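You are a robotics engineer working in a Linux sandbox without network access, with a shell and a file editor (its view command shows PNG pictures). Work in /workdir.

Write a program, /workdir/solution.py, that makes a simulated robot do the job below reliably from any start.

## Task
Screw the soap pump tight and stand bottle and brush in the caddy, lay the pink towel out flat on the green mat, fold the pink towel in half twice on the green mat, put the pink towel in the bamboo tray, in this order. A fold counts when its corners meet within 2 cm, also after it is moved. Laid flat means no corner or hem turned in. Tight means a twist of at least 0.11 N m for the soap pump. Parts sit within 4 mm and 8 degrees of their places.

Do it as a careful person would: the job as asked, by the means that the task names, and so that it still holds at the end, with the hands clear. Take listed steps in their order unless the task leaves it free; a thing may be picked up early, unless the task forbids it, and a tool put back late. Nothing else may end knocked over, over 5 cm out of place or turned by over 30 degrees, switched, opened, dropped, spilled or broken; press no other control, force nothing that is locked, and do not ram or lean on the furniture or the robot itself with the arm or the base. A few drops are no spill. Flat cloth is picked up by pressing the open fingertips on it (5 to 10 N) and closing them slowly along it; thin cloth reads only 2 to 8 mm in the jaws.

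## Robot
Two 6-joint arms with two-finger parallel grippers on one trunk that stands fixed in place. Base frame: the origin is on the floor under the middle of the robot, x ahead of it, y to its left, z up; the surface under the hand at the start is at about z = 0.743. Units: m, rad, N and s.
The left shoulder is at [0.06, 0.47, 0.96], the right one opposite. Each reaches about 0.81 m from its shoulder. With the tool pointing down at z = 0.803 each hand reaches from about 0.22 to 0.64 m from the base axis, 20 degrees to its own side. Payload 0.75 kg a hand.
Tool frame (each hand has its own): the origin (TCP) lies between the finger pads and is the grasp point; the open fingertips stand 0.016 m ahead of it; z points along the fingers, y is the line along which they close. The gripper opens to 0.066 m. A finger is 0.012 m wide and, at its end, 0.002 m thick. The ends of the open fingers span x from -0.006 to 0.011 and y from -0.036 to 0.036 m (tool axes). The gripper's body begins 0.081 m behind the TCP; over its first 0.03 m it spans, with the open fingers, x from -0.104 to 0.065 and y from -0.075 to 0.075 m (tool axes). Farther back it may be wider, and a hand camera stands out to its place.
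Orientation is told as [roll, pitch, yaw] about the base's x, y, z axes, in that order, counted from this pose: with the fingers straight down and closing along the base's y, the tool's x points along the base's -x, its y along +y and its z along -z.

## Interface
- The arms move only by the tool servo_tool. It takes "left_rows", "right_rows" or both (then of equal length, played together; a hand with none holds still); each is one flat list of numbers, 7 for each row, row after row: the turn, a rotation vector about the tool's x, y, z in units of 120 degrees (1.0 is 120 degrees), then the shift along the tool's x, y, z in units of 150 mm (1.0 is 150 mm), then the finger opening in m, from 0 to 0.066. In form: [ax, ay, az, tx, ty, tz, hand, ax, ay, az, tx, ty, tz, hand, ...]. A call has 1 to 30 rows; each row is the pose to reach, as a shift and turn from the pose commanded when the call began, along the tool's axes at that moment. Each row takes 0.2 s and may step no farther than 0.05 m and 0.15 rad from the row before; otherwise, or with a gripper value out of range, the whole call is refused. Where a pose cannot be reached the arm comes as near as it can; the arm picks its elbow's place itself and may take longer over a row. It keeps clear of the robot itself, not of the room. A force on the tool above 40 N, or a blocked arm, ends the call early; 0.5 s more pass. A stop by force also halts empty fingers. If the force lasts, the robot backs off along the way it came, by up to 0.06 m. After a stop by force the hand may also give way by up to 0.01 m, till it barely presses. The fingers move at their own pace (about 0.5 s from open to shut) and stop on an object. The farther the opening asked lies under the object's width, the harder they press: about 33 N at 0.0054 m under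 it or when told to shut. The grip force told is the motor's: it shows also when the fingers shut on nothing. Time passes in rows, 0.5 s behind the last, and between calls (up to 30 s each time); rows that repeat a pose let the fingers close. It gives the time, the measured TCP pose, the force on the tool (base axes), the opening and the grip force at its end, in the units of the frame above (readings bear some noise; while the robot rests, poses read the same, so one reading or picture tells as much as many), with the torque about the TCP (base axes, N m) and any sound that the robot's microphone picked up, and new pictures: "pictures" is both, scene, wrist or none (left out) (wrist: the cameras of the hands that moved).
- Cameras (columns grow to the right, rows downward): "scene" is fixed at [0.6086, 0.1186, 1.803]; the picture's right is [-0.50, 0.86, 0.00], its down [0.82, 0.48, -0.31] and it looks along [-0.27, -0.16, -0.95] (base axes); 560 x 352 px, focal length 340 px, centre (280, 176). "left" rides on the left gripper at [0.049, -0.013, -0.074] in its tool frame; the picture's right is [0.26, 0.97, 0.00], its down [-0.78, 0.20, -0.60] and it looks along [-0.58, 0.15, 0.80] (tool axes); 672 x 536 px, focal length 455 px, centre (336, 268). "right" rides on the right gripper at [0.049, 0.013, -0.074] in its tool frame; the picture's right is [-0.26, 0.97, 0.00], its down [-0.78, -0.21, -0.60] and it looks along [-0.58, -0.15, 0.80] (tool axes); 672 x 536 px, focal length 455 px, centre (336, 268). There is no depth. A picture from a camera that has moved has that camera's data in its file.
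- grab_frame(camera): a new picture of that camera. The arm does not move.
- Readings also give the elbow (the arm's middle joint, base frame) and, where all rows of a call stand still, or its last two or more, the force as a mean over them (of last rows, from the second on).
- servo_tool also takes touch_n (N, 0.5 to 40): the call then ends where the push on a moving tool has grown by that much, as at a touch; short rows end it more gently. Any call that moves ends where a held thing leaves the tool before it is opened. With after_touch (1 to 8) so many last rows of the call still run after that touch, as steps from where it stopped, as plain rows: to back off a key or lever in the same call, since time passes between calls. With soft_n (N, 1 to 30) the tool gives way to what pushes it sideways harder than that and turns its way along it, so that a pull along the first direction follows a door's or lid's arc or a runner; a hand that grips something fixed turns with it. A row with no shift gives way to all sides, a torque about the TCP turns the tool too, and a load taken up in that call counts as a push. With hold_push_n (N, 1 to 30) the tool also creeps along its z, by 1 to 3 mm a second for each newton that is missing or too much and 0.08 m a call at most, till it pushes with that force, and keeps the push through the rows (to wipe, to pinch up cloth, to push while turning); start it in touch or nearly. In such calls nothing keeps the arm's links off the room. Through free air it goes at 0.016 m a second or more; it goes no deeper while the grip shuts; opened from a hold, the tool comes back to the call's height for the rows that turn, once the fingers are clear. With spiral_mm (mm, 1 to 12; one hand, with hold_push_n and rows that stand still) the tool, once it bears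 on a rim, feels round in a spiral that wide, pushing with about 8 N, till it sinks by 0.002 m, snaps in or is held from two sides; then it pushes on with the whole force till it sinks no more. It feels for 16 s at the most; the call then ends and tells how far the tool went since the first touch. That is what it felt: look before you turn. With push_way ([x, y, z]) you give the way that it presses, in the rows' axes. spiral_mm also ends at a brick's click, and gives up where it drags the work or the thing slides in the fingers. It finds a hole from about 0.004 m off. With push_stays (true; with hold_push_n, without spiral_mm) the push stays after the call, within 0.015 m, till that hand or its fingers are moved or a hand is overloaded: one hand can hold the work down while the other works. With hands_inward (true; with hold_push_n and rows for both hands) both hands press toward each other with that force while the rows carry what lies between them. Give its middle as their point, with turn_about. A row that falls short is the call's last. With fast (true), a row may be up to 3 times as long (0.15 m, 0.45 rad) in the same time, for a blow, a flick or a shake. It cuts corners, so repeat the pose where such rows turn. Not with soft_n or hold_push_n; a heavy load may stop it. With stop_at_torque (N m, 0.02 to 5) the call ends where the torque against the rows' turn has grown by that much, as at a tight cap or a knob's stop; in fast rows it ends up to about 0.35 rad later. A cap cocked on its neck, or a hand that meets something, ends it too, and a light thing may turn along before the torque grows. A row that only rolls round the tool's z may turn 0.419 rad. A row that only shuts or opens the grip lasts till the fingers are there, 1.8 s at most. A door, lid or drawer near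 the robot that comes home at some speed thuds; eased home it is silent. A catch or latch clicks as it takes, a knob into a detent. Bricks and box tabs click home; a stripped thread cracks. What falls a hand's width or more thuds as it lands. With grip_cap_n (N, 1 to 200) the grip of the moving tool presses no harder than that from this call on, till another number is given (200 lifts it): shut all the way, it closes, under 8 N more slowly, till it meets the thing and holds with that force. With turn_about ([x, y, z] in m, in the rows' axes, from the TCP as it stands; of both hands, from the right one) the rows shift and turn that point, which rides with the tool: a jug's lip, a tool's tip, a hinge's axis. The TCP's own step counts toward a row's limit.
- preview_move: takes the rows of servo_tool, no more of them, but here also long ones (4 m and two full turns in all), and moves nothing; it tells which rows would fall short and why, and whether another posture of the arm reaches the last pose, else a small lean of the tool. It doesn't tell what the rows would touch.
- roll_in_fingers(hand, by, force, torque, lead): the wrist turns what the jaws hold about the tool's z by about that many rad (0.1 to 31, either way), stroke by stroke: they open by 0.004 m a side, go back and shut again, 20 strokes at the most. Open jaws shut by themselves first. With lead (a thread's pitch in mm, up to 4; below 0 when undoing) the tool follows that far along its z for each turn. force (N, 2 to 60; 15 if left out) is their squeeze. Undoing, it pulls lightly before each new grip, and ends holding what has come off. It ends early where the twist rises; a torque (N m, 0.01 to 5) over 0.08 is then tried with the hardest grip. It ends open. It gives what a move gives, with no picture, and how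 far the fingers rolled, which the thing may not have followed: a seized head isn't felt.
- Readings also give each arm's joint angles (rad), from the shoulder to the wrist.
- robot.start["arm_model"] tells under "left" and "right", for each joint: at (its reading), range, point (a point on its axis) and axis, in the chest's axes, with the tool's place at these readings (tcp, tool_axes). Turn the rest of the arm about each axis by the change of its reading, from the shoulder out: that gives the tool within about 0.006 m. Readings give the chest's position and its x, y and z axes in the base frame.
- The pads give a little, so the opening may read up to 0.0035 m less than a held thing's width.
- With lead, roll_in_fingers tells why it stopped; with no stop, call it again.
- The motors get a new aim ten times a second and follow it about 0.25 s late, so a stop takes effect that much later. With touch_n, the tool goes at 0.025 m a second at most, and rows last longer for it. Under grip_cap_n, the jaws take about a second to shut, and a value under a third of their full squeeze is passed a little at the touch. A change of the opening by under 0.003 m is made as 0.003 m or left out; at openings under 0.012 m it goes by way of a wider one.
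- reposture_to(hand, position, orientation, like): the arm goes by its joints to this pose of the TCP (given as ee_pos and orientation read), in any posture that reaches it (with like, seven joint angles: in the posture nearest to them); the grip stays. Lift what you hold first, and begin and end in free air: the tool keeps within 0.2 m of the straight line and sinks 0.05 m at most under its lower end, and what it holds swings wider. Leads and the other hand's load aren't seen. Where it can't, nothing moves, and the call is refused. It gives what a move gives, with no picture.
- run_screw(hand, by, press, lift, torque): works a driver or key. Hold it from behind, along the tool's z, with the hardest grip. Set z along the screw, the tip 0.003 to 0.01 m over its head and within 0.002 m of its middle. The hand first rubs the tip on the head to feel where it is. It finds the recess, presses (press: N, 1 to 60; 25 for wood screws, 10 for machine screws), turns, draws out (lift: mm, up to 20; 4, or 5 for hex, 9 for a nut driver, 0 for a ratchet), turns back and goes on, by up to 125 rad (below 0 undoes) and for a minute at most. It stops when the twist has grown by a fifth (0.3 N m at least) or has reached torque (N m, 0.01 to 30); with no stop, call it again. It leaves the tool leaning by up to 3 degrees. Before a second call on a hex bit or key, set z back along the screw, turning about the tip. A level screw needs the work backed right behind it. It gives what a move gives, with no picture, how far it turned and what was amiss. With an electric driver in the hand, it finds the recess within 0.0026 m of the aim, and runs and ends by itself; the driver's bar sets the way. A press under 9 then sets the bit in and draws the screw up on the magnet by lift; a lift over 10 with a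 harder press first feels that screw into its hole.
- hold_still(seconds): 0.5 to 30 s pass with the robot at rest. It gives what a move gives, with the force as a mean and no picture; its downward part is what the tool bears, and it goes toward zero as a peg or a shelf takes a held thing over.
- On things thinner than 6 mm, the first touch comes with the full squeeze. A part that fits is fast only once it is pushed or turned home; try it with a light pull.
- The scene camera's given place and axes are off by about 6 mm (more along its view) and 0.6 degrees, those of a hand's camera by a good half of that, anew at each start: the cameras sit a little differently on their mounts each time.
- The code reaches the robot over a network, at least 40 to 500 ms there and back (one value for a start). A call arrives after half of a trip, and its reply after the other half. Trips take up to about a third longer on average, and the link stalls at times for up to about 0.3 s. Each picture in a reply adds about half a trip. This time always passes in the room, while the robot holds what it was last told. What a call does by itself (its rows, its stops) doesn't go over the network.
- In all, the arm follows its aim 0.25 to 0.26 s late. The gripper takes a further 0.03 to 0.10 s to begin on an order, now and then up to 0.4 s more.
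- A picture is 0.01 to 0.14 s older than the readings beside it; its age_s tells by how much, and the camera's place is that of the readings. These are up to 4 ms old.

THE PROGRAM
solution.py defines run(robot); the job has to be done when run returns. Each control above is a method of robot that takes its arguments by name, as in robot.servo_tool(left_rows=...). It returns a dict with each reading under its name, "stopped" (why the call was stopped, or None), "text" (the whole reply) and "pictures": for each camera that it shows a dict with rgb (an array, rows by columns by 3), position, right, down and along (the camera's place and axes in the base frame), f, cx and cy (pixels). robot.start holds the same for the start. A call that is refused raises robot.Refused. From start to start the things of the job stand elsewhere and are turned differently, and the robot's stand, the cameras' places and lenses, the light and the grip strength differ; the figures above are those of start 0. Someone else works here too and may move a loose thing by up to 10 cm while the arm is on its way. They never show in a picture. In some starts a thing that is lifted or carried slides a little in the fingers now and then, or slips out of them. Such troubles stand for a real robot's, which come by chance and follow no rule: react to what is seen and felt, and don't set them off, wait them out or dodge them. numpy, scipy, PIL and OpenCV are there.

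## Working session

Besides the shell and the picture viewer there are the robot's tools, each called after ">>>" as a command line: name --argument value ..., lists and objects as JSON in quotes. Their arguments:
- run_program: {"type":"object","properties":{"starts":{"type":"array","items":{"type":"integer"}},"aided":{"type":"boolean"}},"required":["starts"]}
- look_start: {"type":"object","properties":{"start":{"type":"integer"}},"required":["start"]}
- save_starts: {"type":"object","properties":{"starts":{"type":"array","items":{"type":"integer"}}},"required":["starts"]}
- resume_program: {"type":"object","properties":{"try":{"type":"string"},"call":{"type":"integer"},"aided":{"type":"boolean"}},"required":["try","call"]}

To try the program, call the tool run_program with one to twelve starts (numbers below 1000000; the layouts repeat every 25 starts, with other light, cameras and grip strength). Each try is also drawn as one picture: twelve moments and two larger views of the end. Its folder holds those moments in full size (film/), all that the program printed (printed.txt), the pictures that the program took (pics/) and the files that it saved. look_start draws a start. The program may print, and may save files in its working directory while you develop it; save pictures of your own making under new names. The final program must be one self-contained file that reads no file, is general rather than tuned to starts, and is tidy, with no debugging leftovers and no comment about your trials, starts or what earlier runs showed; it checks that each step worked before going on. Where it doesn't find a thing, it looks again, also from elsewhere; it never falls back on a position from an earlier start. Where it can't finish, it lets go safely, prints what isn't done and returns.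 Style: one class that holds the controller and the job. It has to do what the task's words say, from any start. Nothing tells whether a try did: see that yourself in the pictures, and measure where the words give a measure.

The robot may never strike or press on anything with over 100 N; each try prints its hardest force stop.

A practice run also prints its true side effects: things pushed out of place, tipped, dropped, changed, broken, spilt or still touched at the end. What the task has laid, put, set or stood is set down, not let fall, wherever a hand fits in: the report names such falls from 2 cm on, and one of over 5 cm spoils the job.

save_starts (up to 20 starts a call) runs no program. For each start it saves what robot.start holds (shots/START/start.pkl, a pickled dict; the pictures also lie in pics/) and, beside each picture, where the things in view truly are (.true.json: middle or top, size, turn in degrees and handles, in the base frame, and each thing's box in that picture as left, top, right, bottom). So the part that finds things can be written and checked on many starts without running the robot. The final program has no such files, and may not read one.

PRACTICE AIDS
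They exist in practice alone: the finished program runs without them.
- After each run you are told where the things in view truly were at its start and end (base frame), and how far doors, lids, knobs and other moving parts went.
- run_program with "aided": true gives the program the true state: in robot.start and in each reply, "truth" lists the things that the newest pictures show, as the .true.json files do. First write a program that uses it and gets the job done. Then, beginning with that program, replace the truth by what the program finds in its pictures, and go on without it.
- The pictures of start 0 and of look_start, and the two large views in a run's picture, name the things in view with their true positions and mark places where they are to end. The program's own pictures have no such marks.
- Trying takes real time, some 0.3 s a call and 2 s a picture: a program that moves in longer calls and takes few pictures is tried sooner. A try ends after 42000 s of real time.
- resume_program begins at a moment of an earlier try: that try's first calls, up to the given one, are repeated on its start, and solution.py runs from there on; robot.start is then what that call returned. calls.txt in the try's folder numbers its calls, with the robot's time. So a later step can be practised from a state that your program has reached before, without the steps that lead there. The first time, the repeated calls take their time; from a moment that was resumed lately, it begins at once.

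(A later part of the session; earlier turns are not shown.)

```bash
cd /workdir/dev; cat src/m_things.py
```

```text
    # ------------------------------------------------------------ finding the small things

    def drawn(self, view, *shapes):
        """The part of a picture that these things cover, with a margin."""
        parts = [placed(self.things[shape.name], part) for shape in shapes if shape.name in self.things
                 for part in shape.parts + shape.bulk]
        return cv2.dilate(silhouette(view, parts).view(np.uint8), np.ones((7, 7), np.uint8)) > 0

    def notice(self, view, shape, track=False):
        """Notes where a thing rests, if a picture shows it. Tracking, its last pose is tried first."""
        last = self.things.get(shape.name)
        hidden = self.drawn(view, *{PUMP.name: [CADDY], CADDY.name: [DISPENSER]}.get(shape.name, []))
        pose, quality = fit_outline(view, shape, last, ON_TABLE, hidden) if track else (None, 0)
        if quality < 0.75:
            pose = find(view, shape, self.mat, hidden)
        if pose is not None:
            self.things[shape.name] = (pose[0], last[1]) if shape is DISPENSER else pose
        self.seen(shape, pose, quality)
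        return pose is not None

    def middle(self, shape):
        return placed(self.things[shape.name], shape.middle)

    def upright(self, shape):
        return self.things[shape.name][1][2, 2] > 0.9

    def locate(self, shape):
        """Looks for a thing where it was last, then with the scene camera, then all over the table."""
        def close_look(spot):
            distance = norm((spot - self.arm["left"].links.shoulder)[:2])
            return self.notice(self.watch("left", spot, 0.3, np.clip(2 * distance - 0.45, 0, 0.4)), shape)

        if shape.name in self.things and close_look(self.middle(shape)):
            return
        self.park("left")
        if self.notice(self.look("scene"), shape) and close_look(self.middle(shape)):
            return
        for x, y in ((0.3, 0.4), (0.47, 0.4), (0.64, 0.4), (0.64, 0.22), (0.47, 0.22), (0.3, 0.22), (0.3, 0.03), (0.47, 0.03)):
            if close_look(np.array([x, y, TABLE_Z + 0.03])) and close_look(self.middle(shape)):
                return
        raise Failure(f"the {shape.name} was not found")

    # ------------------------------------------------------------ taking, carrying and setting down

    def columns(self, but):
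        """Upright cylinders (x, y, top, radius) that hold the small things, except one."""
        return np.array([[*placed(pose, np.array(middle)) + radius * UP, radius] for name, pose in self.things.items()
                         if SHAPES[name] is not but for middle, radius in SHAPES[name].columns]).reshape(-1, 4)

    def has_room(self, position, axes, opening, shape, margin, hand="left"):
        """Whether a hand can come to a pose from above without touching anything but a thing."""
        if not all(self.within_reach(hand, position + rise * UP, axes) for rise in (0, 0.035)):
            return False
        points, columns = placed((position, axes), gripper_points(opening)), self.columns(shape)
        beside = norm(points[:, None, :2] - columns[:, :2]) - columns[:, 3]
        platform = np.maximum(points[:, 0] - PLATFORM_X, points[:, 2] - PLATFORM_Z)
        return (np.all(np.maximum(beside, 2 * (points[:, 2:] - columns[:, 2])) > margin) and platform.min() > margin
                and points[:, 2].min() > ground_height(self.mat, position) + 0.001)

    def upright_grips(self, shape, feet, grip, opening):
        """Tool poses with one common lean that hold a round thing standing at each of several places."""
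        for margin in (0.014, 0.007, 0.0):
            for lean in np.radians(sorted(range(-32, 53, 4), key=lambda lean: abs(lean - 1))):
                poses = []
                for foot in feet:
                    frames = (tool_axes(self.outward("left", foot) + spin, lean)
                              for spin in np.radians(sorted(range(-135, 136, 15), key=abs)))
                    options = ((foot + grip[0] * UP - axes @ [PAD_X, 0, grip[1]], axes) for axes in frames)
                    poses.append(next((pose for pose in options if self.has_room(*pose, opening, shape, margin)), None))
                if all(poses):
                    return poses
        raise Failure(f"there is no room to hold the {shape.name}")

    def collar_grip(self, shape, pose, height):
        """A tool pose over the pump's collar, with the nozzle between the fingers."""
        out = self.outward("left", pose[0])
        for lean in np.radians(np.arange(0, 30, 4)):
            for flip in (0, np.pi):
                axes = tool_axes(out + flip + wrap(heading(pose[1][:, 0]) - out, np.pi), lean, out)
                if self.upright(shape) and self.has_room(pose[0] + height * UP, axes, 0.055, shape, 0.002):
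                    return pose[0] + height * UP, axes
        raise Failure(f"there is no room to hold the {shape.name}")

    def take(self, shape, plan, opening, force, hover):
        """Grips a thing with the left hand as a plan for its pose says, following it if it is moved meanwhile."""
        for _ in range(4):
            position, axes = plan(self.things[shape.name])
            self.travel("left", self.pulled_in("left", position - hover * axes[:, 2] + 0.012 * axes[:, 0], axes), axes, opening)
            for _ in range(2):
                if not self.notice(self.look("left"), shape, track=True):
                    self.locate(shape)
                    break
                target, frame = plan(self.things[shape.name])
                if norm(target - position) > 0.012 or norm(turn_of(frame @ axes.T)) > 0.3:
                    break
                position, axes = target, frame
                self.move("left", position - 0.8 * hover * axes[:, 2], axes)
            else:
                return self.close_on(shape, position, axes, force)
        raise Failure(f"the {shape.name} could not be approached")

    def close_on(self, shape, position, axes, force):
        """The last stretch of a grip, corrected by a look between the fingers."""
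        expected = self.things[shape.name]
        stopped = self.move("left", position, axes, step=0.012)
        pose, quality = fit_outline(self.look("left"), shape, expected, CLOSE_BY, reach=0.005)
        self.seen(shape, pose, quality)
        if stopped or quality < 0.4:
            raise Failure(f"the {shape.name} is not between the fingers")
        shift = placed(pose, shape.middle) - placed(expected, shape.middle)
        self.move("left", position + np.clip(shift, [-0.01, -0.01, 0], 0.01))
        self.settle("left", 0.0012, 0.002, 4)
        origin, frame = in_frame(self.pose("left"), pose)
        width = self.set_fingers("left", 0.0, 7, grip_cap_n=force)
        self.say("grip", shape.name, mm(width), mm(origin))
        if abs(width - shape.width) > 0.005:
            raise Failure(f"the {shape.name} could not be gripped")
        self.held = origin - np.array([0, origin[1] - frame[1, 2] * (origin @ frame[:, 2]), 0]), frame
        self.cargo, self.things[shape.name] = shape, pose

    def foot(self):
        return placed(self.pose("left"), self.held[0])

    def check_hold(self):
        shape = self.cargo
        self.things[shape.name] = compose(self.pose("left"), self.held)
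        if self.width("left") < shape.width - 0.008:
            self.cargo = None
            raise Failure(f"the {shape.name} slipped from the fingers")

    def turned_like(self, axes):
        """The left tool's axes, turned about the vertical to face the way these do."""
        first = self.goal("left")[1]
        return about_z(heading((axes @ first.T)[:, 0])) @ first

    def carry(self, position, axes):
        """Carries the held thing to above a tool pose, by the way on which it can stay lowest."""
        shape, (start, first) = self.cargo, self.goal("left")
        columns, swing = self.columns(shape), heading((axes @ first.T)[:, 0])
        spin = self.spin("left") + swing - wrap(self.outward("left", position) - self.outward("left", start))
        swing += wrap(spin) - spin
        body = placed(compose((start, first), self.held), np.vstack(shape.parts + shape.bulk))
        under, radius = start[2] - body[:, 2].min(), norm((body - self.foot())[:, :2]).max()
        shares = np.linspace(0, 1, 2 + int(max(norm(position - start) / 0.022, abs(swing) / 0.12)))
        frames = [about_z(share * swing) @ first for share in shares]
        aside = np.cross(unit(at_height(position - start, 0)), UP)
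        options = []
        for bow in np.linspace(-0.16, 0.16, 9):
            points = start + shares[:, None] * (position - start) + bow * np.sin(np.pi * shares)[:, None] * aside
            feet = points + [frame @ self.held[0] for frame in frames]
            near = norm(feet[:, None, :2] - columns[:, :2]) < columns[:, 3] + radius + 0.02
            floor = np.where(near, columns[:, 2], MAT_Z).max(1, initial=MAT_Z) + 0.015 + under
            floor[-1] = max(floor[-1], position[2])
            points[:, 2] = (floor - 0.02 * np.maximum(np.abs(np.subtract.outer(*[np.arange(len(floor))] * 2)) - 1, 0)).max(1)
            fine = all(self.has_room(point, frame, shape.width, shape, 0.004) for point, frame in zip(points[1:-1], frames[1:-1]))
            options.append((points[:, 2].mean() + 0.05 * abs(bow) + (not fine), points))
        cost, points = min(options, key=lambda option: option[0])
        if cost > 1.5:
            points = options[4][1]
            points[:, 2] = np.maximum(points[:, 2], columns[:, 2].max() + 0.015 + under)
        path = []
        for point, frame in zip(points, frames):
            path += self.line("left", self.pulled_in("left", point, frame), frame, 0.033, path[-1] if path else None)
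        stopped = self.follow({"left": path})
        self.check_hold()
        if stopped:
            raise Failure(f"the way of the {shape.name} was blocked")

    def put_down(self, foot, axes=None):
        """Carries the held thing's foot to a spot of the mat and sets it down there."""
        here, first = self.goal("left")
        if axes is None:
            swing = self.outward("left", foot) - self.outward("left", here) - self.spin("left")
            frames = [about_z(swing + extra) @ first for extra in np.radians(sorted(range(-135, 136, 15), key=abs))]
            axes = next((frame for frame in frames
                         if self.has_room(foot - frame @ self.held[0], frame, OPEN, self.cargo, 0.005)), frames[0])
        self.carry(foot - axes @ self.held[0], axes)
        self.set_down(foot - axes @ self.held[0])

    def set_down(self, position):
        """Lowers what the left hand holds until it rests, and lets go."""
        shape = self.cargo
        self.move("left", position + 0.008 * UP, step=0.01)
        self.settle("left", 0.003, 0.002, 2)
        self.check_hold()
        self.move("left", position - 0.001 * UP, step=0.003, free=False)
        self.things[shape.name] = compose((position, self.goal("left")[1]), self.held)
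        self.let_go()

    def let_go(self):
        """Opens the left hand and draws it back from what stands between its fingers."""
        self.cargo = None
        self.set_fingers("left", min(OPEN, max(self.arm["left"].opening, self.width("left") + 0.022)), 4)
        here, axes = self.goal("left")
        if here[2] < SAFE_Z:
            self.move("left", self.pulled_in("left", here - 0.07 * axes[:, 2], axes), step=0.02)

    def recover(self):
        """After a step has failed: sets down what is held, and gets both hands clear."""
        if self.cargo:
            lying = not self.upright(self.cargo)
            spot = LYING_SPOT + 0.02 * UP if lying else BOTTLE_SPOT if self.cargo in (BOTTLE, DISPENSER) else STANDING_SPOT
            try:
                self.put_down(spot)
            except Failure:
                pass
        self.let_go()
        if self.goal("right")[0][2] < SAFE_Z:
            self.release_bottle()

    def persist(self, step, *arguments, attempts=4):
        """Does a step, and begins it anew where it fails."""
        for attempt in range(attempts):
            try:
                return step(*arguments)
            except Failure as failure:
                self.say("RETRY", failure)
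                self.recover()
                if attempt == attempts - 1:
                    raise

    # ------------------------------------------------------------ fitting one thing into another

    def sight(self, base, mouth):
        """Measures the held thing and another in one picture. Returns the offset from its foot to a spot of the other."""
        shape, view = self.cargo, self.look("left")
        self.check_hold()
        pose, quality = fit_outline(view, shape, self.things[shape.name], IN_HAND, reach=0.005)
        self.seen(shape, pose, quality, self.things[shape.name])
        if quality > 0.6:
            self.things[shape.name], self.held = pose, in_frame(self.pose("left"), pose)
        hidden = self.drawn(view, *(other for other in SHAPES.values() if other not in (base, CADDY)))
        pose, quality = fit_outline(view, base, self.things[base.name], CLOSE_BY * [1, 1, 0.5, 1, 1, 0.3], hidden)
        self.seen(base, pose, quality, self.things[base.name])
        if quality > 0.3:
            self.things[base.name] = pose
        return placed(self.things[base.name], mouth) - self.foot(), quality

    def press_down(self, distance):
        """Lowers the left hand in short steps straight over its spot, until it has gone so far or bears on something."""
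        spot = self.goal("left")[0]
        aim = spot.copy()
        for height in np.arange(0.004, distance + 0.008, 0.004):
            aim[2] = spot[2] - height
            stopped = self.move("left", aim, step=0.0021, free=False)
            drift = self.pose("left")[0] - at_height(spot, aim[2])
            if stopped or drift[2] > 0.006:
                return
            aim -= np.clip(0.5 * drift, -0.0008, 0.0008)

    def seat(self, base, mouth, axes, depth, play):
        """Brings the held thing's foot over an opening of another thing and lowers it in by a depth."""
        def aim(offset):
            frame = self.goal("left")[1]
            frame = turn(turn_between((frame @ self.held[1])[:, 2], UP)) @ frame
            return placed(self.things[base.name], mouth) + offset - frame @ self.held[0], frame

        axes = self.turned_like(axes)
        self.carry(placed(self.things[base.name], mouth) + 0.025 * UP + 0.03 * axes[:, 0] - axes @ self.held[0], axes)
        self.set_fingers("left", 0.0, 4)
        if self.sight(base, mouth)[1] < 0.3:
            raise Failure(f"the {base.name} is not where it was")
        for nudge in ([0, 0, 0], [0, 0, 0], [1, 0, 0], [-1, 0, 0], [0, 1, 0], [0, -1, 0]):
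            self.move("left", *aim(0.014 * UP), step=0.02)
            self.sight(base, mouth)
            self.move("left", *aim(0.005 * UP + play * axes @ nudge), step=0.005)
            self.settle("left", 0.0006, 0.003, 6)
            self.say("settled", mm(self.pose("left")[0] - self.goal("left")[0])); self.truth_line(self.cargo, base)
            self.press_down(depth + 0.005)
            sunk = self.sight(base, mouth)[0]
            self.say("sunk", mm(sunk)); self.truth_line(self.cargo, base)
            if sunk[2] > 0.6 * depth:
                return
        raise Failure(f"the {self.cargo.name} does not go into its place")

    # ------------------------------------------------------------ the pump, the bottle and the brush

    def fetch_bottle(self):
        """Stands the bottle on the mat, where both hands reach it."""
        def grips(pose):
            return self.upright_grips(BOTTLE, [pose[0], BOTTLE_SPOT], (0.06, 0.0), OPEN)

        self.take(BOTTLE, lambda pose: grips(pose)[0], OPEN, 25, 0.085)
        self.put_down(BOTTLE_SPOT)

    def lay_pump(self):
        """Lays the pump on the mat with its head pointing away from the left shoulder."""
        def plan(pose):
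            collar, along = placed(pose, 0.011 * UP), heading(pose[1][:, 2])
            out = self.outward("left", collar)
            for margin in (0.008, 0.0):
                for off, lean in sorted(((off, lean) for off in (0, -15, 15, -30, 30, -75, 75) for lean in range(0, 45, 4)),
                                        key=lambda option: 1.5 * abs(option[0]) + option[1]):
                    axes = tool_axes(along + np.radians(off), np.radians(lean), out)
                    for rise in (0.0, 0.003, 0.006):
                        position = collar + rise * UP - axes @ [PAD_X, 0, 0.007]
                        if self.has_room(position, axes, 0.048, PUMP, margin):
                            return position, axes
            raise Failure("there is no room to hold the soap pump")

        self.take(PUMP, plan, 0.048, 15, 0.06)
        swing = about_z(self.outward("left", LYING_SPOT) - heading(self.things[PUMP.name][1][:, 2]))
        self.put_down(LYING_SPOT + 0.0195 * UP, swing @ self.goal("left")[1])

    def stand_pump(self):
        """Takes the lying pump with the hand leaning back, and swings it upright."""
        pose = self.things[PUMP.name]
        axes = tool_axes(heading(pose[1][:, 2]), np.radians(-38))
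        position = placed(pose, 0.0125 * UP) - axes @ [PAD_X, 0, 0.008]
        self.travel("left", position - 0.04 * axes[:, 2], axes, 0.05)
        self.close_on(PUMP, position, axes, 10)
        frame = tool_axes(self.outward("left", STANDING_SPOT), np.radians(50))
        rim = placed(self.held, lathed((15.7, 0)))
        end = at_height(STANDING_SPOT - frame @ self.held[0], MAT_Z - (rim @ frame.T)[:, 2].min())
        path = self.line("left", position + 0.03 * UP)
        self.follow({"left": path + self.line("left", end + 0.025 * UP, frame, start=path[-1])})
        self.set_down(end)

    def hold_bottle(self):
        """The right hand grips the bottle from the side."""
        pose = self.things[BOTTLE.name]
        axes = tool_axes(self.outward("right", pose[0]) + 0.35, np.radians(85))
        grip = 0.066 * UP - axes @ [PAD_X, 0, 0.004]
        self.travel("right", pose[0] + grip - 0.08 * axes[:, 2] + 0.005 * UP, axes, OPEN)
        for back in (0.04, 0.0):
            pose, quality = fit_outline(self.look("right"), BOTTLE, pose, CLOSE_BY * [1, 1, 1.5, 3, 3, 1], reach=0.012)
            self.seen(BOTTLE, pose, quality, self.things[BOTTLE.name])
            if quality < 0.35:
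                raise Failure("the soap bottle is not where it was")
            self.move("right", pose[0] + grip - back * axes[:, 2], step=0.012)
        self.settle("right", tries=3)
        if abs(self.set_fingers("right", 0.0, 7, grip_cap_n=25) - BOTTLE.width) > 0.005:
            raise Failure("the soap bottle could not be held")

    def release_bottle(self):
        self.set_fingers("right", OPEN)
        here, axes = self.goal("right")
        self.move("right", here - 0.08 * axes[:, 2], step=0.02)
        self.move("right", at_height(self.goal("right")[0], SAFE_Z))
        self.park("right")

    def put_on_pump(self):
        """Brings the bottle and the pump to the mat, and seats the pump on the bottle's neck."""
        self.locate(BOTTLE)
        if norm((self.things[BOTTLE.name][0] - BOTTLE_SPOT)[:2]) > 0.02:
            self.fetch_bottle()
        for _ in range(4):
            self.locate(PUMP)
            pose = self.things[PUMP.name]
            if self.upright(PUMP):
                break
            aside = wrap(heading(pose[1][:, 2]) - self.outward("left", LYING_SPOT))
            if abs(aside) < 0.3 and norm((pose[0] - LYING_SPOT)[:2]) < 0.025:
                self.stand_pump()
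            else:
                self.lay_pump()
        self.take(PUMP, lambda pose: self.collar_grip(PUMP, pose, COLLAR_GRIP), 0.055, 30, 0.065)
        self.hold_bottle()
        self.seat(BOTTLE, NECK, tool_axes(self.outward("left", BOTTLE_SPOT) + 0.5), 0.0065, 0.0012)
        self.cargo = None

    def grip_collar(self, axes):
        """Takes the pump anew where it sits on the bottle."""
        self.close_on(PUMP, self.things[PUMP.name][0] + COLLAR_GRIP * UP, axes, 30)
        self.cargo = None
        self.move("left", self.goal("left")[0] - 0.003 * UP, free=False)

    def tighten(self):
        """Screws the seated pump tight. The hand goes back by half turns, which keep the nozzle between its fingers."""
        if self.goal("right")[0][2] > SAFE_Z:
            self.locate(BOTTLE)
            pose = placed(self.things[BOTTLE.name], NECK - 0.007 * UP), self.things[PUMP.name][1]
            self.things[PUMP.name] = pose
            self.hold_bottle()
            position, axes = self.collar_grip(PUMP, pose, COLLAR_GRIP)
            self.travel("left", position + 0.05 * UP, axes, OPEN)
            self.grip_collar(axes)
        stops = 0
        for _ in range(16):
            turned, stopped = self.roll("left", self.roll_room("left")[1], 0.2, stop_at_torque=0.2)
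            self.say("stroke %.2f" % turned, mm(self.pose("left")[0]), mm(self.width("left")), (stopped or "")[:90]); self.truth_line(PUMP, BOTTLE)
            if self.width("left") < PUMP.width - 0.005:
                raise Failure("the soap pump slipped from the fingers")
            self.things[PUMP.name] = compose(self.pose("left"), self.held)
            stops = stops + 1 if stopped and turned < 0.6 else int(bool(stopped))
            if stops == 2:
                return
            if not stopped or self.roll_room("left")[1] < 1.0:
                self.set_fingers("left", OPEN)
                self.move("left", self.pose("left")[0])
                self.roll("left", -np.pi)
                if not self.arm["left"].sure:
                    self.resync("left")
                self.grip_collar(self.goal("left")[1])
        raise Failure("the soap pump does not get tight")

    def screw_on_pump(self):
        self.put_on_pump()
        self.state("on")
        self.persist(self.tighten, attempts=2)
        nozzle, foot = heading(self.things.pop(PUMP.name)[1][:, 0]), self.things.pop(BOTTLE.name)[0]
        self.things[DISPENSER.name] = at_height(foot, MAT_Z), about_z(nozzle)
        self.let_go()
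        self.release_bottle()

    def stand_in_caddy(self, shape):
        def hole():
            return placed(self.things[CADDY.name], HOLES[shape.name])

        def grips(pose):
            return self.upright_grips(shape, [pose[0], hole() - 0.024 * UP], (0.055, 0.006), 0.05)

        self.locate(CADDY)
        self.locate(shape)
        if shape is BRUSH:
            self.things[DISPENSER.name] = placed(self.things[CADDY.name], HOLES[DISPENSER.name] - 0.026 * UP), np.eye(3)
            self.take(shape, lambda pose: grips(pose)[0], 0.05, 25, 0.06)
            axes = grips(self.things[shape.name])[1][1]
        else:
            self.take(shape, lambda pose: self.collar_grip(shape, pose, 0.096 + COLLAR_GRIP), 0.055, 30, 0.06)
            out = self.outward("left", hole())
            axes = tool_axes(out + wrap(heading(self.things[CADDY.name][1][:, 1]) - out, np.pi))
        self.seat(CADDY, HOLES[shape.name], axes, 0.026, 0.003)
        self.let_go()
        pose, quality = fit_outline(self.look("left"), shape, (hole() - 0.026 * UP, np.eye(3)), CLOSE_BY)
        self.seen(shape, pose, quality, (hole() - 0.026 * UP,))
        if quality < 0.5 or norm(pose[0] - hole() + 0.026 * UP) > 0.012:
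            raise Failure(f"the {shape.name} does not stand in the caddy")

    def fill_caddy(self):
        scene = self.look("scene")
        for shape in (CADDY, BOTTLE, BRUSH, PUMP):
            self.notice(scene, shape)
        self.persist(self.screw_on_pump)
        self.state("tight")
        self.persist(self.stand_in_caddy, DISPENSER)
        self.persist(self.stand_in_caddy, BRUSH)
```

```bash
cd /workdir/dev; cat /tmp/f.py; echo ------; cat /tmp/t.py; echo -----; cat /tmp/t2.py; echo ----; cat mock.py pk.py ed.py /tmp/b.py; ls /workdir/runs; cat /workdir/start0/pics/000_scene.true.json 2>/dev/null | head -50; ls /workdir/shots/0 /workdir/shots/0/pics
```

```text
import sys,re; sys.path.insert(0,"/workdir/dev")
from pk import *
def edge_strength(view, start, direction, z):
    """How clearly an edge runs across the cloth from a point, about in a direction."""
    image = np.log(cv2.GaussianBlur(view.rgb.sum(2, dtype=np.float32), (0, 0), 0.6) + 10)
    inside = cv2.erode(pink_mask(view).astype(np.uint8), np.ones((5, 5), np.uint8)).astype(np.float32)
    best = 0.0
    for angle in heading(direction) + np.radians(np.arange(-14, 15, 2)):
        pixels = project(view, at_height(start, z) + np.arange(0.015, 0.1, 0.002)[:, None, None] * level(angle)
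                         + np.arange(-0.016, 0.0161, 0.002)[:, None] * level(angle + np.pi / 2))
        weight = sample(inside, pixels).min(1)
        steps = np.diff(sample(image, pixels), axis=1).T @ weight / (weight.sum() + 3)
        best = max(best, np.ptp(steps))
    return best
def top_flap(view, middle):
    cloth = cloth_map([view], MAT_Z + LAYER)[0]
    tips = {hand: cloth_tip(cloth, level(np.pi - 0.35 * SIDE[hand]), middle + [0, 0.1 * SIDE[hand], 0])[0] for hand in HANDS}
    rim = np.c_[cell_places(outline(cloth)), np.zeros(len(outline(cloth)))]
    span = tips["left"] - tips["right"]
    share, depth = (rim - tips["right"]) @ span / (span @ span), (rim - tips["right"]) @ np.cross(unit(span), UP)
    between = (share > 0.2) & (share < 0.8) & (depth < 0.11)
    notch = rim[between][np.argmax(depth[between])]
    return {h:edge_strength(view, notch, notch - tips[h], MAT_Z + LAYER) for h in HANDS},tips,notch
ims=[]
for r in range(100,108):
    vs=load('017_start%d'%r); L=open('/workdir/runs/017_start%d/log.txt'%r).read().split('\n')
    for i,l in enumerate(L):
        if 'flap' in l and 'TOWEL' in L[i-1]:
            t=float(L[i-1][1:].split(']')[0]); v=[v for v in vs if abs(v.t-t)<.06 and v.name=='scene'][0]
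            res=[re.search(r'\]\] ([\d.]+)',k).group(1) for k in L[i:] if 'TOWEL' in k][1]
            try: s,tips,n=top_flap(v,np.array([.3,v.mat[1]-.04,0]))
            except Exception as e: print(r,t,'ERR',e,res); s=None
            im=cv2.resize(v.rgb,None,fx=2,fy=2,interpolation=cv2.INTER_CUBIC)
            if s:
                print(r,t,{h:round(float(x),3) for h,x in s.items()},'->',max(s,key=s.get),res)
                for p in (*tips.values(),n): cv2.circle(im,tuple(np.int32(2*project(v,at_height(p,.749))+.5).tolist()),3,(0,255,255),1)
            c=np.int32(2*project(v,np.array([.38,-.04,.75]))); im=im[max(c[1]-150,0):c[1]+150,c[0]-160:c[0]+160].copy(); cv2.putText(im,f'{r} {t} {res}',(5,20),0,.6,(255,255,0),2); ims.append(im)
tile(ims,6,1.)
------
import sys; sys.path.insert(0,'/workdir/dev')
from mock import *
OPTIONS={}
Mock.option=lambda s,n,*v:v[OPTIONS.get(n,lambda k:0)(s.variant)%len(v)]
Mock.resync=lambda s,h:None
exec(open('/workdir/dev/exp/tw4.py').read())
def sheet(j,x,y,sx,sy,yaw=0):
    L=(GRID-[x,y,0])@about_z(yaw); return sheet_of((abs(L[...,0])<sx/2)&(abs(L[...,1])<sy/2))
for k,mat in enumerate([(.38,-.005,0),(.43,.045,0),(.43,-.005,0),(.38,.045,0)]*2):
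    j=Mock(mat); j.loud=k==int(sys.argv[1]); j.variant=100+k+k//4
    j.things={DISPENSER.name:(j.on_mat(-.06,.315,0.005),np.eye(3))}
    heap=norm(GRID[...,:2]-[.68,-.23])<.08
    lib.cloth_map=lambda v,z:(heap,~heap); lib.midline=lambda *a:0.
    j.hanging_length=lambda h,o:(j.carry_cloth({h:[(j.fingertip(h)+[.35,.06*SIDE[h],1.37])/2,np.array([.35,.06*SIDE[h],1.37])]}),j.watch(o,np.array([.35,.06*SIDE[h],.97]),.42,1.42,1.3*SIDE[h]),next(L))[2]
    L=iter([.36,.5] if k%2 else [.4,.4,.5])
    lib.cloth_tip=lambda c,d,n=None:(np.array([.35,.05*d[1],0]),-d) if abs(d[1])>.9 else (np.array([.29,mat[1]+.03,0]),level(-.2))
    j.notice=lambda *a:True; j.things['tray']=(j.on_mat(-.01,-.39),np.eye(3))
    xc=mat[0]+np.clip(.385-mat[0],-.022,.022); yc=mat[1]-.02
    try:
        j.shake_out(sheet_of(heap)); j.park(*HANDS); j.say('--- again')
        j.lay_again(sheet(j,xc,yc,.297,.435,.1),1); j.park(*HANDS); j.say('--- again')
        j.lay_again(sheet(j,xc,yc,.297,.435,-.1),-1); j.park(*HANDS); j.say('--- fold')
        j.fold_long(sheet(j,xc,yc,.297,.435,.03)); j.park(*HANDS); j.say('--- fold2')
        s=sheet(j,.39,yc,.15,.435); closeups(j,s,[('left',.17),('right',-.17)]); drag(j,s); j.park(*HANDS)
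        j.fold_across(s); j.park(*HANDS); j.say('--- stow')
        s=sheet(j,.39,mat[1]-.03,.15,.22); j.watch('left',s.middle+[0,.08,0],.28,.7,-1.5); j.park('left'); closeups(j,s,[('right',0)]); j.park('right')
        j.stow(s); j.park(*HANDS); j.watch('right',j.things['tray'][0],.35,.2,0.); j.drop_towel()
        print(k,j.t)
    except Failure as e:
        import traceback; print(k,e,[f.name for f in traceback.extract_tb(e.__traceback__)])
-----
import sys,json,glob,time,traceback; sys.path.insert(0,'/workdir/dev')
from mock import *
lib.fit_outline=lambda v,s,p,*a,**k:(p,1)
class M2(Mock):
    def notice(s,v,sh,track=0):
        if sh is PUMP and s.things[PUMP.name][1][2,2]>.9: s.things[PUMP.name]=(at_height(s.things[PUMP.name][0],MAT_Z),about_z(heading(s.things[PUMP.name][1][:,0])))
        return True
    def seen(s,*a): pass
    def truth_line(s,*a): pass
    def pose(s,h): return s.goal(h)
    def width(s,h): return (.049 if h=='right' else s.w) if s.arm[h].opening==0 else s.arm[h].opening
    def close_on(s,sh,*a): s.w=sh.width; s.o.append('%s %d/%d'%(sh.name[-4:],np.degrees(np.arccos(-a[1][2,2])),np.degrees(s.spin('left')))); return super().close_on(sh,*a)
    def drawn(s,*a): return False
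    def resync(s,h): pass
    def recover(s): raise
    def roll(s,h,a,*p,**o):
        s.arm[h].command=s.arm[h].goal.copy(); s.n+=1
        if s.n>3: return .1,'tight'
        s.arm[h].goal=s.arm[h].goal+np.r_[np.zeros(5),a*s.arm[h].links.sense[5]]; return a,None
    def roll_room(s,h): s.arm[h].command=s.arm[h].goal.copy(); return super().roll_room(h)
for st in range(25):
    T={t['name']:t for t in json.load(open(glob.glob(f'/workdir/shots/{st}/pics/*scene*.true.json')[0]))['things']}
    if any(n not in T for n in('soap pump','soap bottle','nail brush','stone caddy')): continue
    j=M2((*T['green mat']['top'][:2],0)); j.loud=st==int(sys.argv[1]); t0=time.time(); j.reading={'right_contact_force':0}; j.o=[]; j.n=0
    P=lambda n:at_height(T[n]['centre'],.74)
    R=about_z(np.radians(T['soap pump']['yaw']-49))@about_y(1.79)@about_z(1.32)
    j.things={'caddy':(P('stone caddy'),about_z(np.radians(T['stone caddy']['yaw']+90))),'soap bottle':(P('soap bottle'),np.eye(3)),'brush':(P('nail brush'),np.eye(3)),'soap pump':(at_height(np.array(T['soap pump']['centre'])-R@[.0055,0,.0215],.7595),R)}
    try:
        j.fill_caddy()
        print(st,'ok t=%.0f cpu %.1f'%(j.t,time.time()-t0),j.o,'maxstep %.2f'%np.abs(np.diff(j.trail['left'],axis=0)).max())
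    except Failure as e:
        print(st,'FAIL',e,[f.name for f in traceback.extract_tb(e.__traceback__)],j.o)
----
"""kinematic dry run: perfect arms, no pictures"""
import sys,pickle; sys.path.insert(0,'/workdir/dev')
import lib; from lib import *
np.set_printoptions(precision=3,suppress=True,linewidth=170)
lib.mm=mm=lambda v: np.round(np.asarray(v)*1000,1)
class Mock(Job):
    def __init__(s,mat=(.38,-.005,0)):
        super().__init__(SimpleNamespace(start=pickle.load(open('/workdir/shots/0/start.pkl','rb')))); s.mat=np.array(mat); s.t=0; s.variant=0; s.loud=True
        for h in HANDS: s.arm[h].goal=PARK_POSTURE.copy(); s.arm[h].sure=True
        s.trail={h:[] for h in HANDS}
    def say(s,*a):
        if s.loud: print('[%.1f]'%s.t,*a)
    def tw(s): return {'own_corners':[s.on_mat(x,y-.02) for x in(-.14,.14) for y in (-.215,.215)]}
    def state(s,n): pass
    def joints(s,h): return s.arm[h].goal
    def pose(s,h): p,R=s.goal(h); return p+.005*UP,R
    def read_joints(s,h): return s.arm[h].goal
    def width(s,h): return max(s.arm[h].opening,.003)
    def play(s,tracks,**o): s.t+=.2*len(next(iter(tracks.values())))+.7
    def follow(s,paths,openings=None,free=True,**o):
        n=max(map(len,paths.values())); s.t+=.2*n+.7
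        for h,p in paths.items():
            p=np.array([s.arm[h].goal]+list(p)); s.trail[h]+=list(p); s.arm[h].goal=p[-1]
            if openings and h in openings: s.arm[h].opening=float(np.ravel(openings[h])[-1])
            P,R=s.goal(h); s.say(h,len(p)-1,'tip',mm(P+R@FINGERTIP),'lean %.0f'%np.degrees(np.arccos(-R[2,2])),'q',p[-1],'maxstep %.2f'%np.abs(np.diff(p,axis=0)).max())
    def look(s,name):
        s.t+=.4
        v=s.hand_view(name,s.joints(name)) if name!='scene' else SimpleNamespace(name=name)
        return v
import sys,pickle,cv2,numpy as np
sys.path.insert(0,'/workdir/dev')
from lib import *
def load(run):
    vs=pickle.load(open(f'/workdir/runs/{run}/views.pkl','rb')); out=[]
    for d in vs:
        v=SimpleNamespace(**d); v.rgb=cv2.imread(f'/workdir/runs/{run}/v/%03d_%s.png'%(v.n,v.name))[...,::-1].copy(); out.append(v)
    return out
def tile(ims,cols,scale=1.0,out='/workdir/dev/m1.png'):
    h=max(i.shape[0] for i in ims); w=max(i.shape[1] for i in ims); rows=-(-len(ims)//cols)
    M=np.zeros((rows*h,cols*w,3),np.uint8)
    for k,i in enumerate(ims): M[k//cols*h:k//cols*h+i.shape[0],k%cols*w:k%cols*w+i.shape[1]]=i
    cv2.imwrite(out,cv2.resize(M,None,fx=scale,fy=scale,interpolation=cv2.INTER_AREA)[...,::-1])
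def sub(f,*pairs):
    s=open(f).read()
    for a,b in pairs:
        assert a in s,(f,a)
        s=s.replace(a,b)
    open(f,'w').write(s)
def between(f,a,b,new):
    s=open(f).read(); i=s.index(a); k=s.index(b,i+1) if b else len(s)
    open(f,'w').write(s[:i]+new+s[k:])
import sys; sys.path.insert(0,"/workdir/dev")
from pk import *
run=sys.argv[1]; ns=[int(a) for a in sys.argv[2].split(',')]; cols=int(sys.argv[3]) if len(sys.argv)>3 else 3; sc=float(sys.argv[4]) if len(sys.argv)>4 else .8
vs=load(run); ims=[]
for n in ns:
    v=vs[n]; im=v.rgb.copy()
    if v.name=='scene':
        c=project(v,np.array([.39,-.08,.78])); x,y=int(c[0]),int(c[1]); im=cv2.resize(im[max(y-107,0):y+107,max(x-134,0):x+134],None,fx=2.5,fy=2.5,interpolation=cv2.INTER_CUBIC)
    cv2.putText(im,f'{run} t{v.t:.0f} {v.name} n{v.n}',(5,20),0,.7,(255,255,0),2); ims.append(im)
tile(ims,cols,sc)
002_start1
004_start0
005_start0
005_start1
006_start0
006_start1
007_start0
007_start1
008_start0
008_start1
008_start2
008_start3
008_start4
008_start5
009_start0
009_start1
009_start5
010_start0
010_start1
010_start2
010_start3
010_start4
010_start5
011_start0
012_start0
013_start0
013_start1
013_start10
013_start11
013_start2
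013_start3
013_start4
013_start5
013_start6
013_start7
013_start8
013_start9
014_start11
014_start2
014_start5
014_start9
015_start0
015_start1
015_start11
015_start2
015_start36
015_start9
016_start0
016_start1
016_start11
016_start2
016_start36
016_start9
017_start0
017_start1
017_start100
017_start101
017_start102
017_start103
017_start104
017_start105
017_start106
017_start107
017_start36
017_start9
018_start101
019_start102
/workdir/shots/0:
pics
start.pkl

/workdir/shots/0/pics:
000_left.json
000_left.png
000_left.true.json
000_right.json
000_right.png
000_right.true.json
000_scene.json
000_scene.png
000_scene.true.json
```

```bash
cd /workdir/runs; cut -c1-210 017_start9/log.txt | head -120
```

```text
[  8.2] mat [ 0.3774 -0.0046  0.0075]
[  8.2]   see caddy [291.7, 362.3, 740.0] tilt 0 err [-2.3, 0.3, -0.0] q 0.00 
[  8.2]   see soap bottle [427.5, 368.4, 740.0] tilt 0 err [-0.5, -2.6, 0.0] q 0.00 
[  8.2]   see brush [638.7, 381.7, 740.0] tilt 0 err [-3.3, -0.3, -0.0] q 0.00 
[  8.2]   see soap pump [524.7, 296.0, 740.0] tilt 0 err [0.7, -2.5, 8.5] q 0.00 
[ 11.9]   see soap bottle [423.2, 371.0, 740.0] tilt 0 err [-4.8, 0.0, -0.0] q 0.00 
[ 15.3]   see soap bottle [423.6, 371.1, 740.3] tilt 0 err [-4.4, 0.1, 0.3] q 0.94 
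[ 17.0]   see soap bottle [422.2, 371.3, 740.9] tilt 0 err [-5.7, 0.3, 0.9] q 0.91 
[ 20.8]   see soap bottle [423.5, 371.6, 740.1] tilt 0 err [-4.4, 0.6, 0.1] q 0.81 
[ 26.5] grip soap bottle 48.0 [ 1.3  0.6 60.2]
[ 42.6]   see soap pump [520.3, 282.6, 759.5] tilt 103 err [-2.8, -0.1, 0.5] q 0.00 
[ 48.8]   see soap pump [518.6, 283.9, 759.7] tilt 103 err [-4.3, 1.2, 0.7] q 0.99 
[ 50.5]   see soap pump [518.6, 283.7, 759.9] tilt 103 err [-4.2, 1.1, 0.9] q 0.99 
[ 54.1]   see soap pump [519.0, 283.3, 761.0] tilt 103 err [-4.0, 0.6, 2.0] q 0.93 
[ 61.5] grip soap pump 30.8 [13.  -0.5  5.4]
[ 76.7]   see soap pump NONE
[ 81.2]   see soap pump [342.1, 184.0, 743.0] tilt 0 err [-6.2, -0.8, 8.5] q 0.00 
[ 85.2]   see soap pump [331.3, 193.7, 762.5] tilt 103 err [-3.2, 0.9, 0.5] q 0.00 
[ 91.8]   see soap pump [330.7, 193.7, 762.8] tilt 103 err [-4.0, 0.7, 0.8] q 0.91 
[ 97.0] grip soap pump 30.8 [13.5  0.4 14.5]
[112.1]   see soap pump [448.6, 108.4, 743.0] tilt 0 err [-1.9, -0.6, 0.5] q 0.00 
[118.0]   see soap pump [447.0, 109.8, 743.3] tilt 0 err [-3.4, 0.9, 0.8] q 0.99 
[119.8]   see soap pump [447.1, 109.3, 743.8] tilt 0 err [-3.3, 0.4, 1.3] q 1.00 
[123.4]   see soap pump [447.1, 109.0, 744.6] tilt 0 err [-3.3, 0.1, 2.1] q 1.00 
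[128.7] grip soap pump 31.2 [-0.2 -0.2 19.7]
[136.3]   see soap bottle [312.7, 30.0, 747.0] tilt 0 err [-1.5, 0.2, 4.0] q 0.66 moved [2.7, -0.0, 4.0]
[138.7]   see soap bottle [312.3, 30.2, 747.5] tilt 0 err [-1.9, 0.5, 4.5] q 0.66 moved [2.3, 0.2, 4.5]
[150.4]   see soap pump [282.6, 48.3, 876.1] tilt 1 err [-4.7, 0.2, 0.6] q 0.96 moved [-0.2, -0.2, -0.5]
[150.4]   see soap bottle [309.6, 30.3, 743.0] tilt 0 err [-4.6, 0.5, -0.0] q 0.00 moved [-0.4, 0.3, -0.0]
[150.4] RETRY the soap bottle is not where it was
[180.2]   see soap bottle [312.4, 28.5, 743.0] tilt 0 err [-1.6, -1.5, 0.0] q 0.00 
[182.5]   see soap pump [450.0, 109.4, 743.0] tilt 0 err [-12.8, 6.1, 0.5] q 0.00 
[187.0]   see soap pump [450.9, 109.6, 743.3] tilt 0 err [-12.1, 6.1, 0.8] q 0.92 
[188.7]   see soap pump [449.9, 110.1, 743.7] tilt 0 err [-13.3, 5.9, 1.2] q 0.83 
[192.6]   see soap pump [450.6, 109.7, 744.6] tilt 0 err [-12.7, 5.1, 2.1] q 0.94 
[199.1] grip soap pump 30.8 [-0.7  0.8 19.5]
[206.6]   see soap bottle [312.6, 30.7, 746.9] tilt 0 err [-1.4, 0.8, 3.9] q 0.66 moved [0.1, 2.2, 3.8]
[208.9]   see soap bottle [312.7, 30.7, 748.2] tilt 0 err [-1.3, 0.8, 5.2] q 0.66 moved [0.3, 2.2, 5.2]
[219.9]   see soap pump [286.6, 42.6, 877.9] tilt 1 err [-12.4, 7.2, 1.4] q 0.90 moved [-0.2, -0.3, -0.3]
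[219.9]   see soap bottle [313.4, 32.3, 743.0] tilt 0 err [-0.6, 1.3, 0.0] q 0.70 moved [0.9, 3.8, 0.0]
[221.9]   see soap pump [312.2, 31.5, 865.7] tilt 0 err [-13.7, 7.1, 2.2] q 0.93 moved [-0.4, 0.0, 0.3]
[221.9]   see soap bottle [311.0, 30.9, 742.7] tilt 0 err [-3.0, -0.1, -0.3] q 0.90 moved [-2.4, -1.4, -0.4]
[230.8] settled [ 0.4  1.8 -0.2]
[230.8]   true (' pump', [320, 27, 876], 36.0, 0) ('ottle', [314, 31, 797], -148.0, 0) F [-4.4, 8.6, 1.1] T [0.17, 0.18, -0.03]
[236.5]   see soap pump [310.1, 30.7, 845.4] tilt 1 err [-12.9, 6.4, 0.9] q 0.93 moved [-0.3, 0.4, 1.2]
[236.5]   see soap bottle [312.3, 30.7, 742.3] tilt 0 err [-1.7, -0.3, -0.7] q 0.88 moved [1.3, -0.2, -0.4]
[236.5] sunk [ 2.2 -0.   4.9]
[236.5]   true (' pump', [318, 27, 866], 44.0, 0) ('ottle', [314, 31, 797], -149.0, 0) F [1.8, -1.4, 11.9] T [0.31, 0.24, 0.0]
[236.5] state on time 236.5
[242.2] stroke 3.44 [311.   30.6 862. ] 30.4 
[242.2]   true (' pump', [312, 36, 864], -153.0, 0) ('ottle', [314, 31, 797], -149.0, 0) F [3.6, -6.6, 10.7] T [0.22, 0.31, 0.07]
[250.3]   see soap pump [310.0, 31.3, 843.7] tilt 0 err [2.0, -8.6, 1.2] q 0.63 
[255.8] grip soap pump 30.4 [-1.2 -0.4 20.4]
[261.0] stroke 3.13 [311.   30.7 863.3] 30.4 
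[261.0]   true (' pump', [317, 26, 863], 27.0, 0) ('ottle', [314, 31, 797], -149.0, 0) F [2.4, -1.8, 6.6] T [0.3, 0.25, 0.05]
[268.4]   see soap pump [310.4, 31.4, 841.9] tilt 1 err [-10.6, 8.9, 0.4] q 0.91 
[273.8] grip soap pump 30.4 [-0.2  0.9 23.2]
[279.1] stroke 3.14 [312.1  29.7 863.8] 30.4 
[279.1]   true (' pump', [312, 36, 861], -153.0, 0) ('ottle', [314, 31, 797], -149.0, 0) F [1.3, -4.3, 10.1] T [0.21, 0.36, 0.08]
[287.1]   see soap pump [310.0, 31.1, 840.9] tilt 1 err [1.9, -8.5, 1.4] q 0.68 
[291.5] grip soap pump 30.4 [ 0.4 -0.5 21.6]
[296.8] stroke 2.92 [309.6  29.5 861.2] 30.6 stopped in row 16 (left hand): the torque grew by the amount asked; the commanded pose is 
[296.8]   true (' pump', [316, 25, 860], 41.0, 0) ('ottle', [313, 29, 797], -154.0, 0) F [4.1, -7.2, 2.6] T [0.15, 0.22, -0.24]
[304.3]   see soap pump [309.0, 29.5, 839.3] tilt 0 err [-12.7, 7.0, 0.8] q 0.91 
[309.5] grip soap pump 30.6 [ 0.4 -0.5 21.7]
[312.0] stroke 0.08 [308.8  29.6 860.7] 30.6 stopped in row 3 (left hand): the torque grew by the amount asked; the commanded pose is n
[312.0]   true (' pump', [318, 24, 860], 38.0, 1) ('ottle', [314, 29, 797], -156.0, 1) F [-1.0, 1.2, -0.3] T [-0.04, 0.11, -0.21]
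[327.4] state tight time 327.4
[333.9]   see caddy [289.3, 361.4, 739.8] tilt 0 err [-4.7, -0.6, -0.2] q 0.00 
[337.4]   see soap bottle with its pump NONE
[342.3]   see soap bottle with its pump NONE
[345.8]   see soap bottle with its pump NONE
[347.9]   see soap bottle with its pump NONE
[350.6]   see soap bottle with its pump NONE
[353.0]   see soap bottle with its pump NONE
[355.5]   see soap bottle with its pump NONE
[357.9]   see soap bottle with its pump [312.1, 25.7, 743.1] tilt 0 err [-1.9, -3.3, 0.1] q 0.00 
[360.5]   see soap bottle with its pump NONE
[362.4]   see soap bottle with its pump NONE
[364.7]   see soap bottle with its pump NONE
[364.7] RETRY the soap bottle with its pump was not found
[369.6]   see caddy [291.6, 359.9, 740.0] tilt 0 err [-2.4, -2.1, 0.0] q 0.00 
[373.3]   see soap bottle with its pump NONE
[378.4]   see soap bottle with its pump NONE
[381.7]   see soap bottle with its pump NONE
[383.9]   see soap bottle with its pump NONE
[386.6]   see soap bottle with its pump NONE
[388.9]   see soap bottle with its pump NONE
[391.5]   see soap bottle with its pump NONE
[393.7]   see soap bottle with its pump [312.8, 26.1, 743.1] tilt 0 err [-1.2, -2.9, 0.1] q 0.00 
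[396.2]   see soap bottle with its pump NONE
[398.1]   see soap bottle with its pump NONE
[400.4]   see soap bottle with its pump NONE
[400.4] RETRY the soap bottle with its pump was not found
[405.4]   see caddy [291.1, 359.9, 739.9] tilt 0 err [-2.9, -2.1, -0.1] q 0.00 
[408.9]   see soap bottle with its pump NONE
[414.2]   see soap bottle with its pump NONE
[417.4]   see soap bottle with its pump NONE
[419.5]   see soap bottle with its pump NONE
[422.1]   see soap bottle with its pump NONE
[424.5]   see soap bottle with its pump NONE
[426.9]   see soap bottle with its pump NONE
[429.2]   see soap bottle with its pump [313.9, 26.6, 743.1] tilt 0 err [-0.1, -2.4, 0.1] q 0.00 
[431.8]   see soap bottle with its pump NONE
[433.8]   see soap bottle with its pump NONE
[436.0]   see soap bottle with its pump NONE
[436.0] RETRY the soap bottle with its pump was not found
[441.1]   see caddy [291.6, 360.1, 739.9] tilt 0 err [-2.4, -1.9, -0.1] q 0.00 
[444.8]   see soap bottle with its pump NONE
[449.9]   see soap bottle with its pump NONE
[453.2]   see soap bottle with its pump NONE
[455.3]   see soap bottle with its pump NONE
[458.0]   see soap bottle with its pump NONE
[460.2]   see soap bottle with its pump NONE
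[462.7]   see soap bottle with its pump NONE
[465.0]   see soap bottle with its pump [312.7, 26.4, 743.1] tilt 0 err [-1.3, -2.6, 0.1] q 0.00 
[467.6]   see soap bottle with its pump NONE
[469.6]   see soap bottle with its pump NONE
[471.9]   see soap bottle with its pump NONE
[471.9] RETRY the soap bottle with its pump was not found
```

```bash
cd /workdir/runs; cut -c1-200 017_start1/log.txt | sed -n 20,90p; cat /workdir/shots/0/pics/000_scene.true.json | tr -d ' \n' | cut -c1-3000
```

```text
[101.9]   see soap pump [458.0, 94.3, 743.5] tilt 0 err [-12.4, 18.3, 1.0] q 0.10 
[103.5]   see soap pump [494.8, 32.0, 743.0] tilt 0 err [-11.0, 1.7, 0.5] q 0.01 
[109.4]   see soap pump [494.6, 31.9, 743.3] tilt 0 err [-11.2, 1.7, 0.8] q 0.92 
[110.6]   see soap pump [494.1, 32.1, 743.5] tilt 0 err [-11.5, 2.2, 1.0] q 0.91 
[113.3]   see soap pump [493.4, 32.9, 743.5] tilt 0 err [-12.2, 3.0, 1.0] q 0.94 
[118.3] grip soap pump 31.5 [ 4.6  0.4 22.2]
[125.4]   see soap bottle [312.6, 34.5, 747.5] tilt 0 err [-0.4, 6.6, 4.5] q 0.44 moved [2.6, 4.5, 4.5]
[127.0]   see soap bottle [311.8, 33.0, 748.2] tilt 0 err [-1.1, 5.1, 5.2] q 0.65 moved [1.8, 3.0, 5.2]
[139.6]   see soap pump [284.5, 48.7, 870.0] tilt 0 err [-13.1, 2.5, 1.6] q 0.76 moved [0.2, -1.2, 0.7]
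[139.6]   see soap bottle [316.1, 28.9, 743.2] tilt 0 err [2.1, 0.0, -0.8] q 0.45 moved [6.1, -1.1, 0.2]
[140.8]   see soap pump [316.5, 29.0, 865.3] tilt 0 err [-13.3, 2.8, 1.8] q 0.84 moved [-0.1, -0.0, 0.0]
[140.8]   see soap bottle [313.0, 29.6, 743.7] tilt 0 err [-1.1, 0.7, -0.3] q 0.96 moved [-3.2, 0.7, 0.5]
[146.9] settled [ 0.1 -0.6  0.1]
[146.9]   true (' pump', [321, 30, 877], 118.0, 0) ('ottle', [316, 29, 799], 38.0, 0) F [4.7, -10.4, -2.4] T [0.3, 0.05, 0.03]
[150.1]   see soap pump [315.3, 27.7, 853.1] tilt 1 err [-12.6, 1.8, 1.5] q 0.86 moved [0.7, -0.2, -0.2]
[150.1]   see soap bottle [314.5, 29.6, 743.9] tilt 0 err [-1.5, 1.7, -0.1] q 0.82 moved [1.5, -0.0, 0.2]
[150.1] sunk [-0.8  2.  -1.1]
[150.1]   true (' pump', [323, 29, 873], 118.0, 0) ('ottle', [316, 28, 798], 38.0, 1) F [1.3, 0.0, 11.9] T [0.39, 0.22, 0.09]
[151.5]   see soap pump [313.3, 29.7, 863.9] tilt 0 err [-12.5, 2.6, 0.4] q 0.89 moved [-0.0, 0.0, 0.0]
[151.5]   see soap bottle [314.0, 29.9, 743.6] tilt 0 err [-1.0, 1.0, -0.4] q 0.88 moved [-0.5, 0.3, -0.4]
[154.5] settled [ 0.1  0.  -0.1]
[154.5]   true (' pump', [322, 31, 877], 118.0, 1) ('ottle', [315, 29, 798], 38.0, 1) F [-1.2, 1.0, 1.4] T [-0.28, -0.22, -0.03]
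[157.7]   see soap pump [314.9, 29.5, 852.2] tilt 0 err [-14.0, 2.4, 2.6] q 0.90 moved [-0.5, 0.2, 0.9]
[157.7]   see soap bottle [314.6, 29.2, 743.7] tilt 0 err [-1.5, 1.3, -0.3] q 0.82 moved [0.6, -0.7, 0.1]
[157.7] sunk [-0.4 -0.1 -0.4]
[157.7]   true (' pump', [324, 30, 871], 117.0, 5) ('ottle', [316, 28, 798], 38.0, 1) F [0.4, -0.6, 9.6] T [0.39, 0.28, 0.06]
[159.1]   see soap pump [314.6, 28.7, 866.1] tilt 1 err [-13.9, 3.4, 1.7] q 0.85 moved [-0.2, 0.1, 0.1]
[159.1]   see soap bottle [314.4, 29.3, 743.3] tilt 0 err [-0.6, 1.4, -0.7] q 0.85 moved [-0.2, 0.1, -0.4]
[161.2] settled [ 0.1 -0.2  0.7]
[161.2]   true (' pump', [322, 30, 876], 117.0, 5) ('ottle', [315, 29, 798], 38.0, 1) F [-2.0, 5.1, 1.5] T [-0.26, -0.17, -0.01]
[165.4]   see soap pump [315.3, 28.5, 845.8] tilt 1 err [-12.6, 2.5, 1.2] q 0.91 moved [0.6, -0.4, -0.8]
[165.4]   see soap bottle [316.2, 28.5, 743.2] tilt 0 err [-0.9, 1.6, 0.2] q 0.79 moved [1.8, -0.8, -0.2]
[165.4] sunk [0.8 0.2 5.4]
[165.4]   true (' pump', [323, 29, 866], 117.0, 1) ('ottle', [317, 27, 797], 38.0, 1) F [0.3, -4.2, 16.0] T [0.52, 0.13, 0.07]
[165.4] state on time 165.4
[172.1] stroke 3.55 [311.1  27.5 865.2] 30.6 
[172.1]   true (' pump', [307, 29, 865], -108.0, 3) ('ottle', [315, 29, 798], 39.0, 3) F [-4.4, 3.7, 8.3] T [-0.11, 0.45, 0.06]
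[177.8]   see soap pump [317.4, 18.7, 842.6] tilt 25 err [8.0, -7.1, -0.6] q 0.35 
[177.8] RETRY the soap pump is not between the fingers
[192.3]   see soap bottle NONE
[196.8]   see soap bottle NONE
[199.6]   see soap bottle NONE
[201.0]   see soap bottle NONE
[203.0]   see soap bottle NONE
[204.6]   see soap bottle NONE
[206.4]   see soap bottle NONE
[208.0]   see soap bottle [317.4, 28.7, 743.1] tilt 0 err [-0.6, -2.3, 0.1] q 0.00 
[209.9]   see soap bottle NONE
[211.1]   see soap bottle NONE
[212.7]   see soap bottle NONE
[212.7] RETRY the soap bottle was not found
[214.3] RETRY the soap bottle was not found
[217.6]   see soap bottle NONE
[221.8]   see soap bottle NONE
[224.6]   see soap bottle NONE
[226.0]   see soap bottle NONE
[228.0]   see soap bottle NONE
[229.6]   see soap bottle NONE
[231.4]   see soap bottle NONE
[233.2]   see soap bottle [317.2, 28.7, 743.1] tilt 0 err [-0.8, -2.3, 0.1] q 0.00 
[235.2]   see soap bottle NONE
[236.4]   see soap bottle NONE
[238.1]   see soap bottle NONE
[238.1] RETRY the soap bottle was not found
[241.5]   see soap bottle NONE
[245.7]   see soap bottle NONE
[248.6]   see soap bottle NONE
[250.0]   see soap bottle NONE
[252.0]   see soap bottle NONE
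[253.7]   see soap bottle NONE
[255.5]   see soap bottle NONE
{"time_s":0.0,"things":[{"name":"stonecaddy","centre":[0.323,0.336,0.757],"size":[0.068,0.136,0.034],"yaw":-95.0,"tilt":0,"foot_top_z":[0.74,0.774],"box":[366,217,407,266]},{"name":"soapbottle","centre":[0.481,0.389,0.794],"size":[0.05,0.05,0.108],"yaw":145.0,"tilt":0,"foot_top_z":[0.74,0.848],"box":[371,289,397,309]},{"name":"nailbrush","centre":[0.439,0.316,0.773],"size":[0.038,0.038,0.066],"yaw":-94.0,"tilt":0,"foot_top_z":[0.74,0.806],"box":[357,265,373,279]},{"name":"soappump","centre":[0.336,0.429,0.753],"size":[0.032,0.043,0.043],"yaw":58.0,"tilt":103,"foot_top_z":[0.728,0.779],"box":[406,251,419,270]},{"name":"pinktowel","centre":[0.608,-0.288,0.766],"corners":[[0.54,-0.378,0.748],[0.693,-0.38,0.755],[0.59,-0.146,0.743],[0.558,-0.174,0.75]],"top_z":0.813,"own_corners":[[0.627,-0.371,0.743],[0.671,-0.278,0.743],[0.59,-0.146,0.743],[0.65,-0.344,0.805]],"lies_open":0.2,"box":[122,188,206,245]},{"name":"greenmat","top":[0.38,-0.005,0.743],"size":[0.52,0.37],"yaw":-90.0},{"name":"toweltray","top":[0.37,-0.395,0.746],"size":[0.196,0.276],"yaw":-90.0},{"name":"bambootray","centre":[0.37,-0.395,0.751],"size":[0.21,0.29,0.022],"yaw":-90.0,"tilt":0,"foot_top_z":[0.74,0.762],"box":[129,97,224,194]}]}
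```

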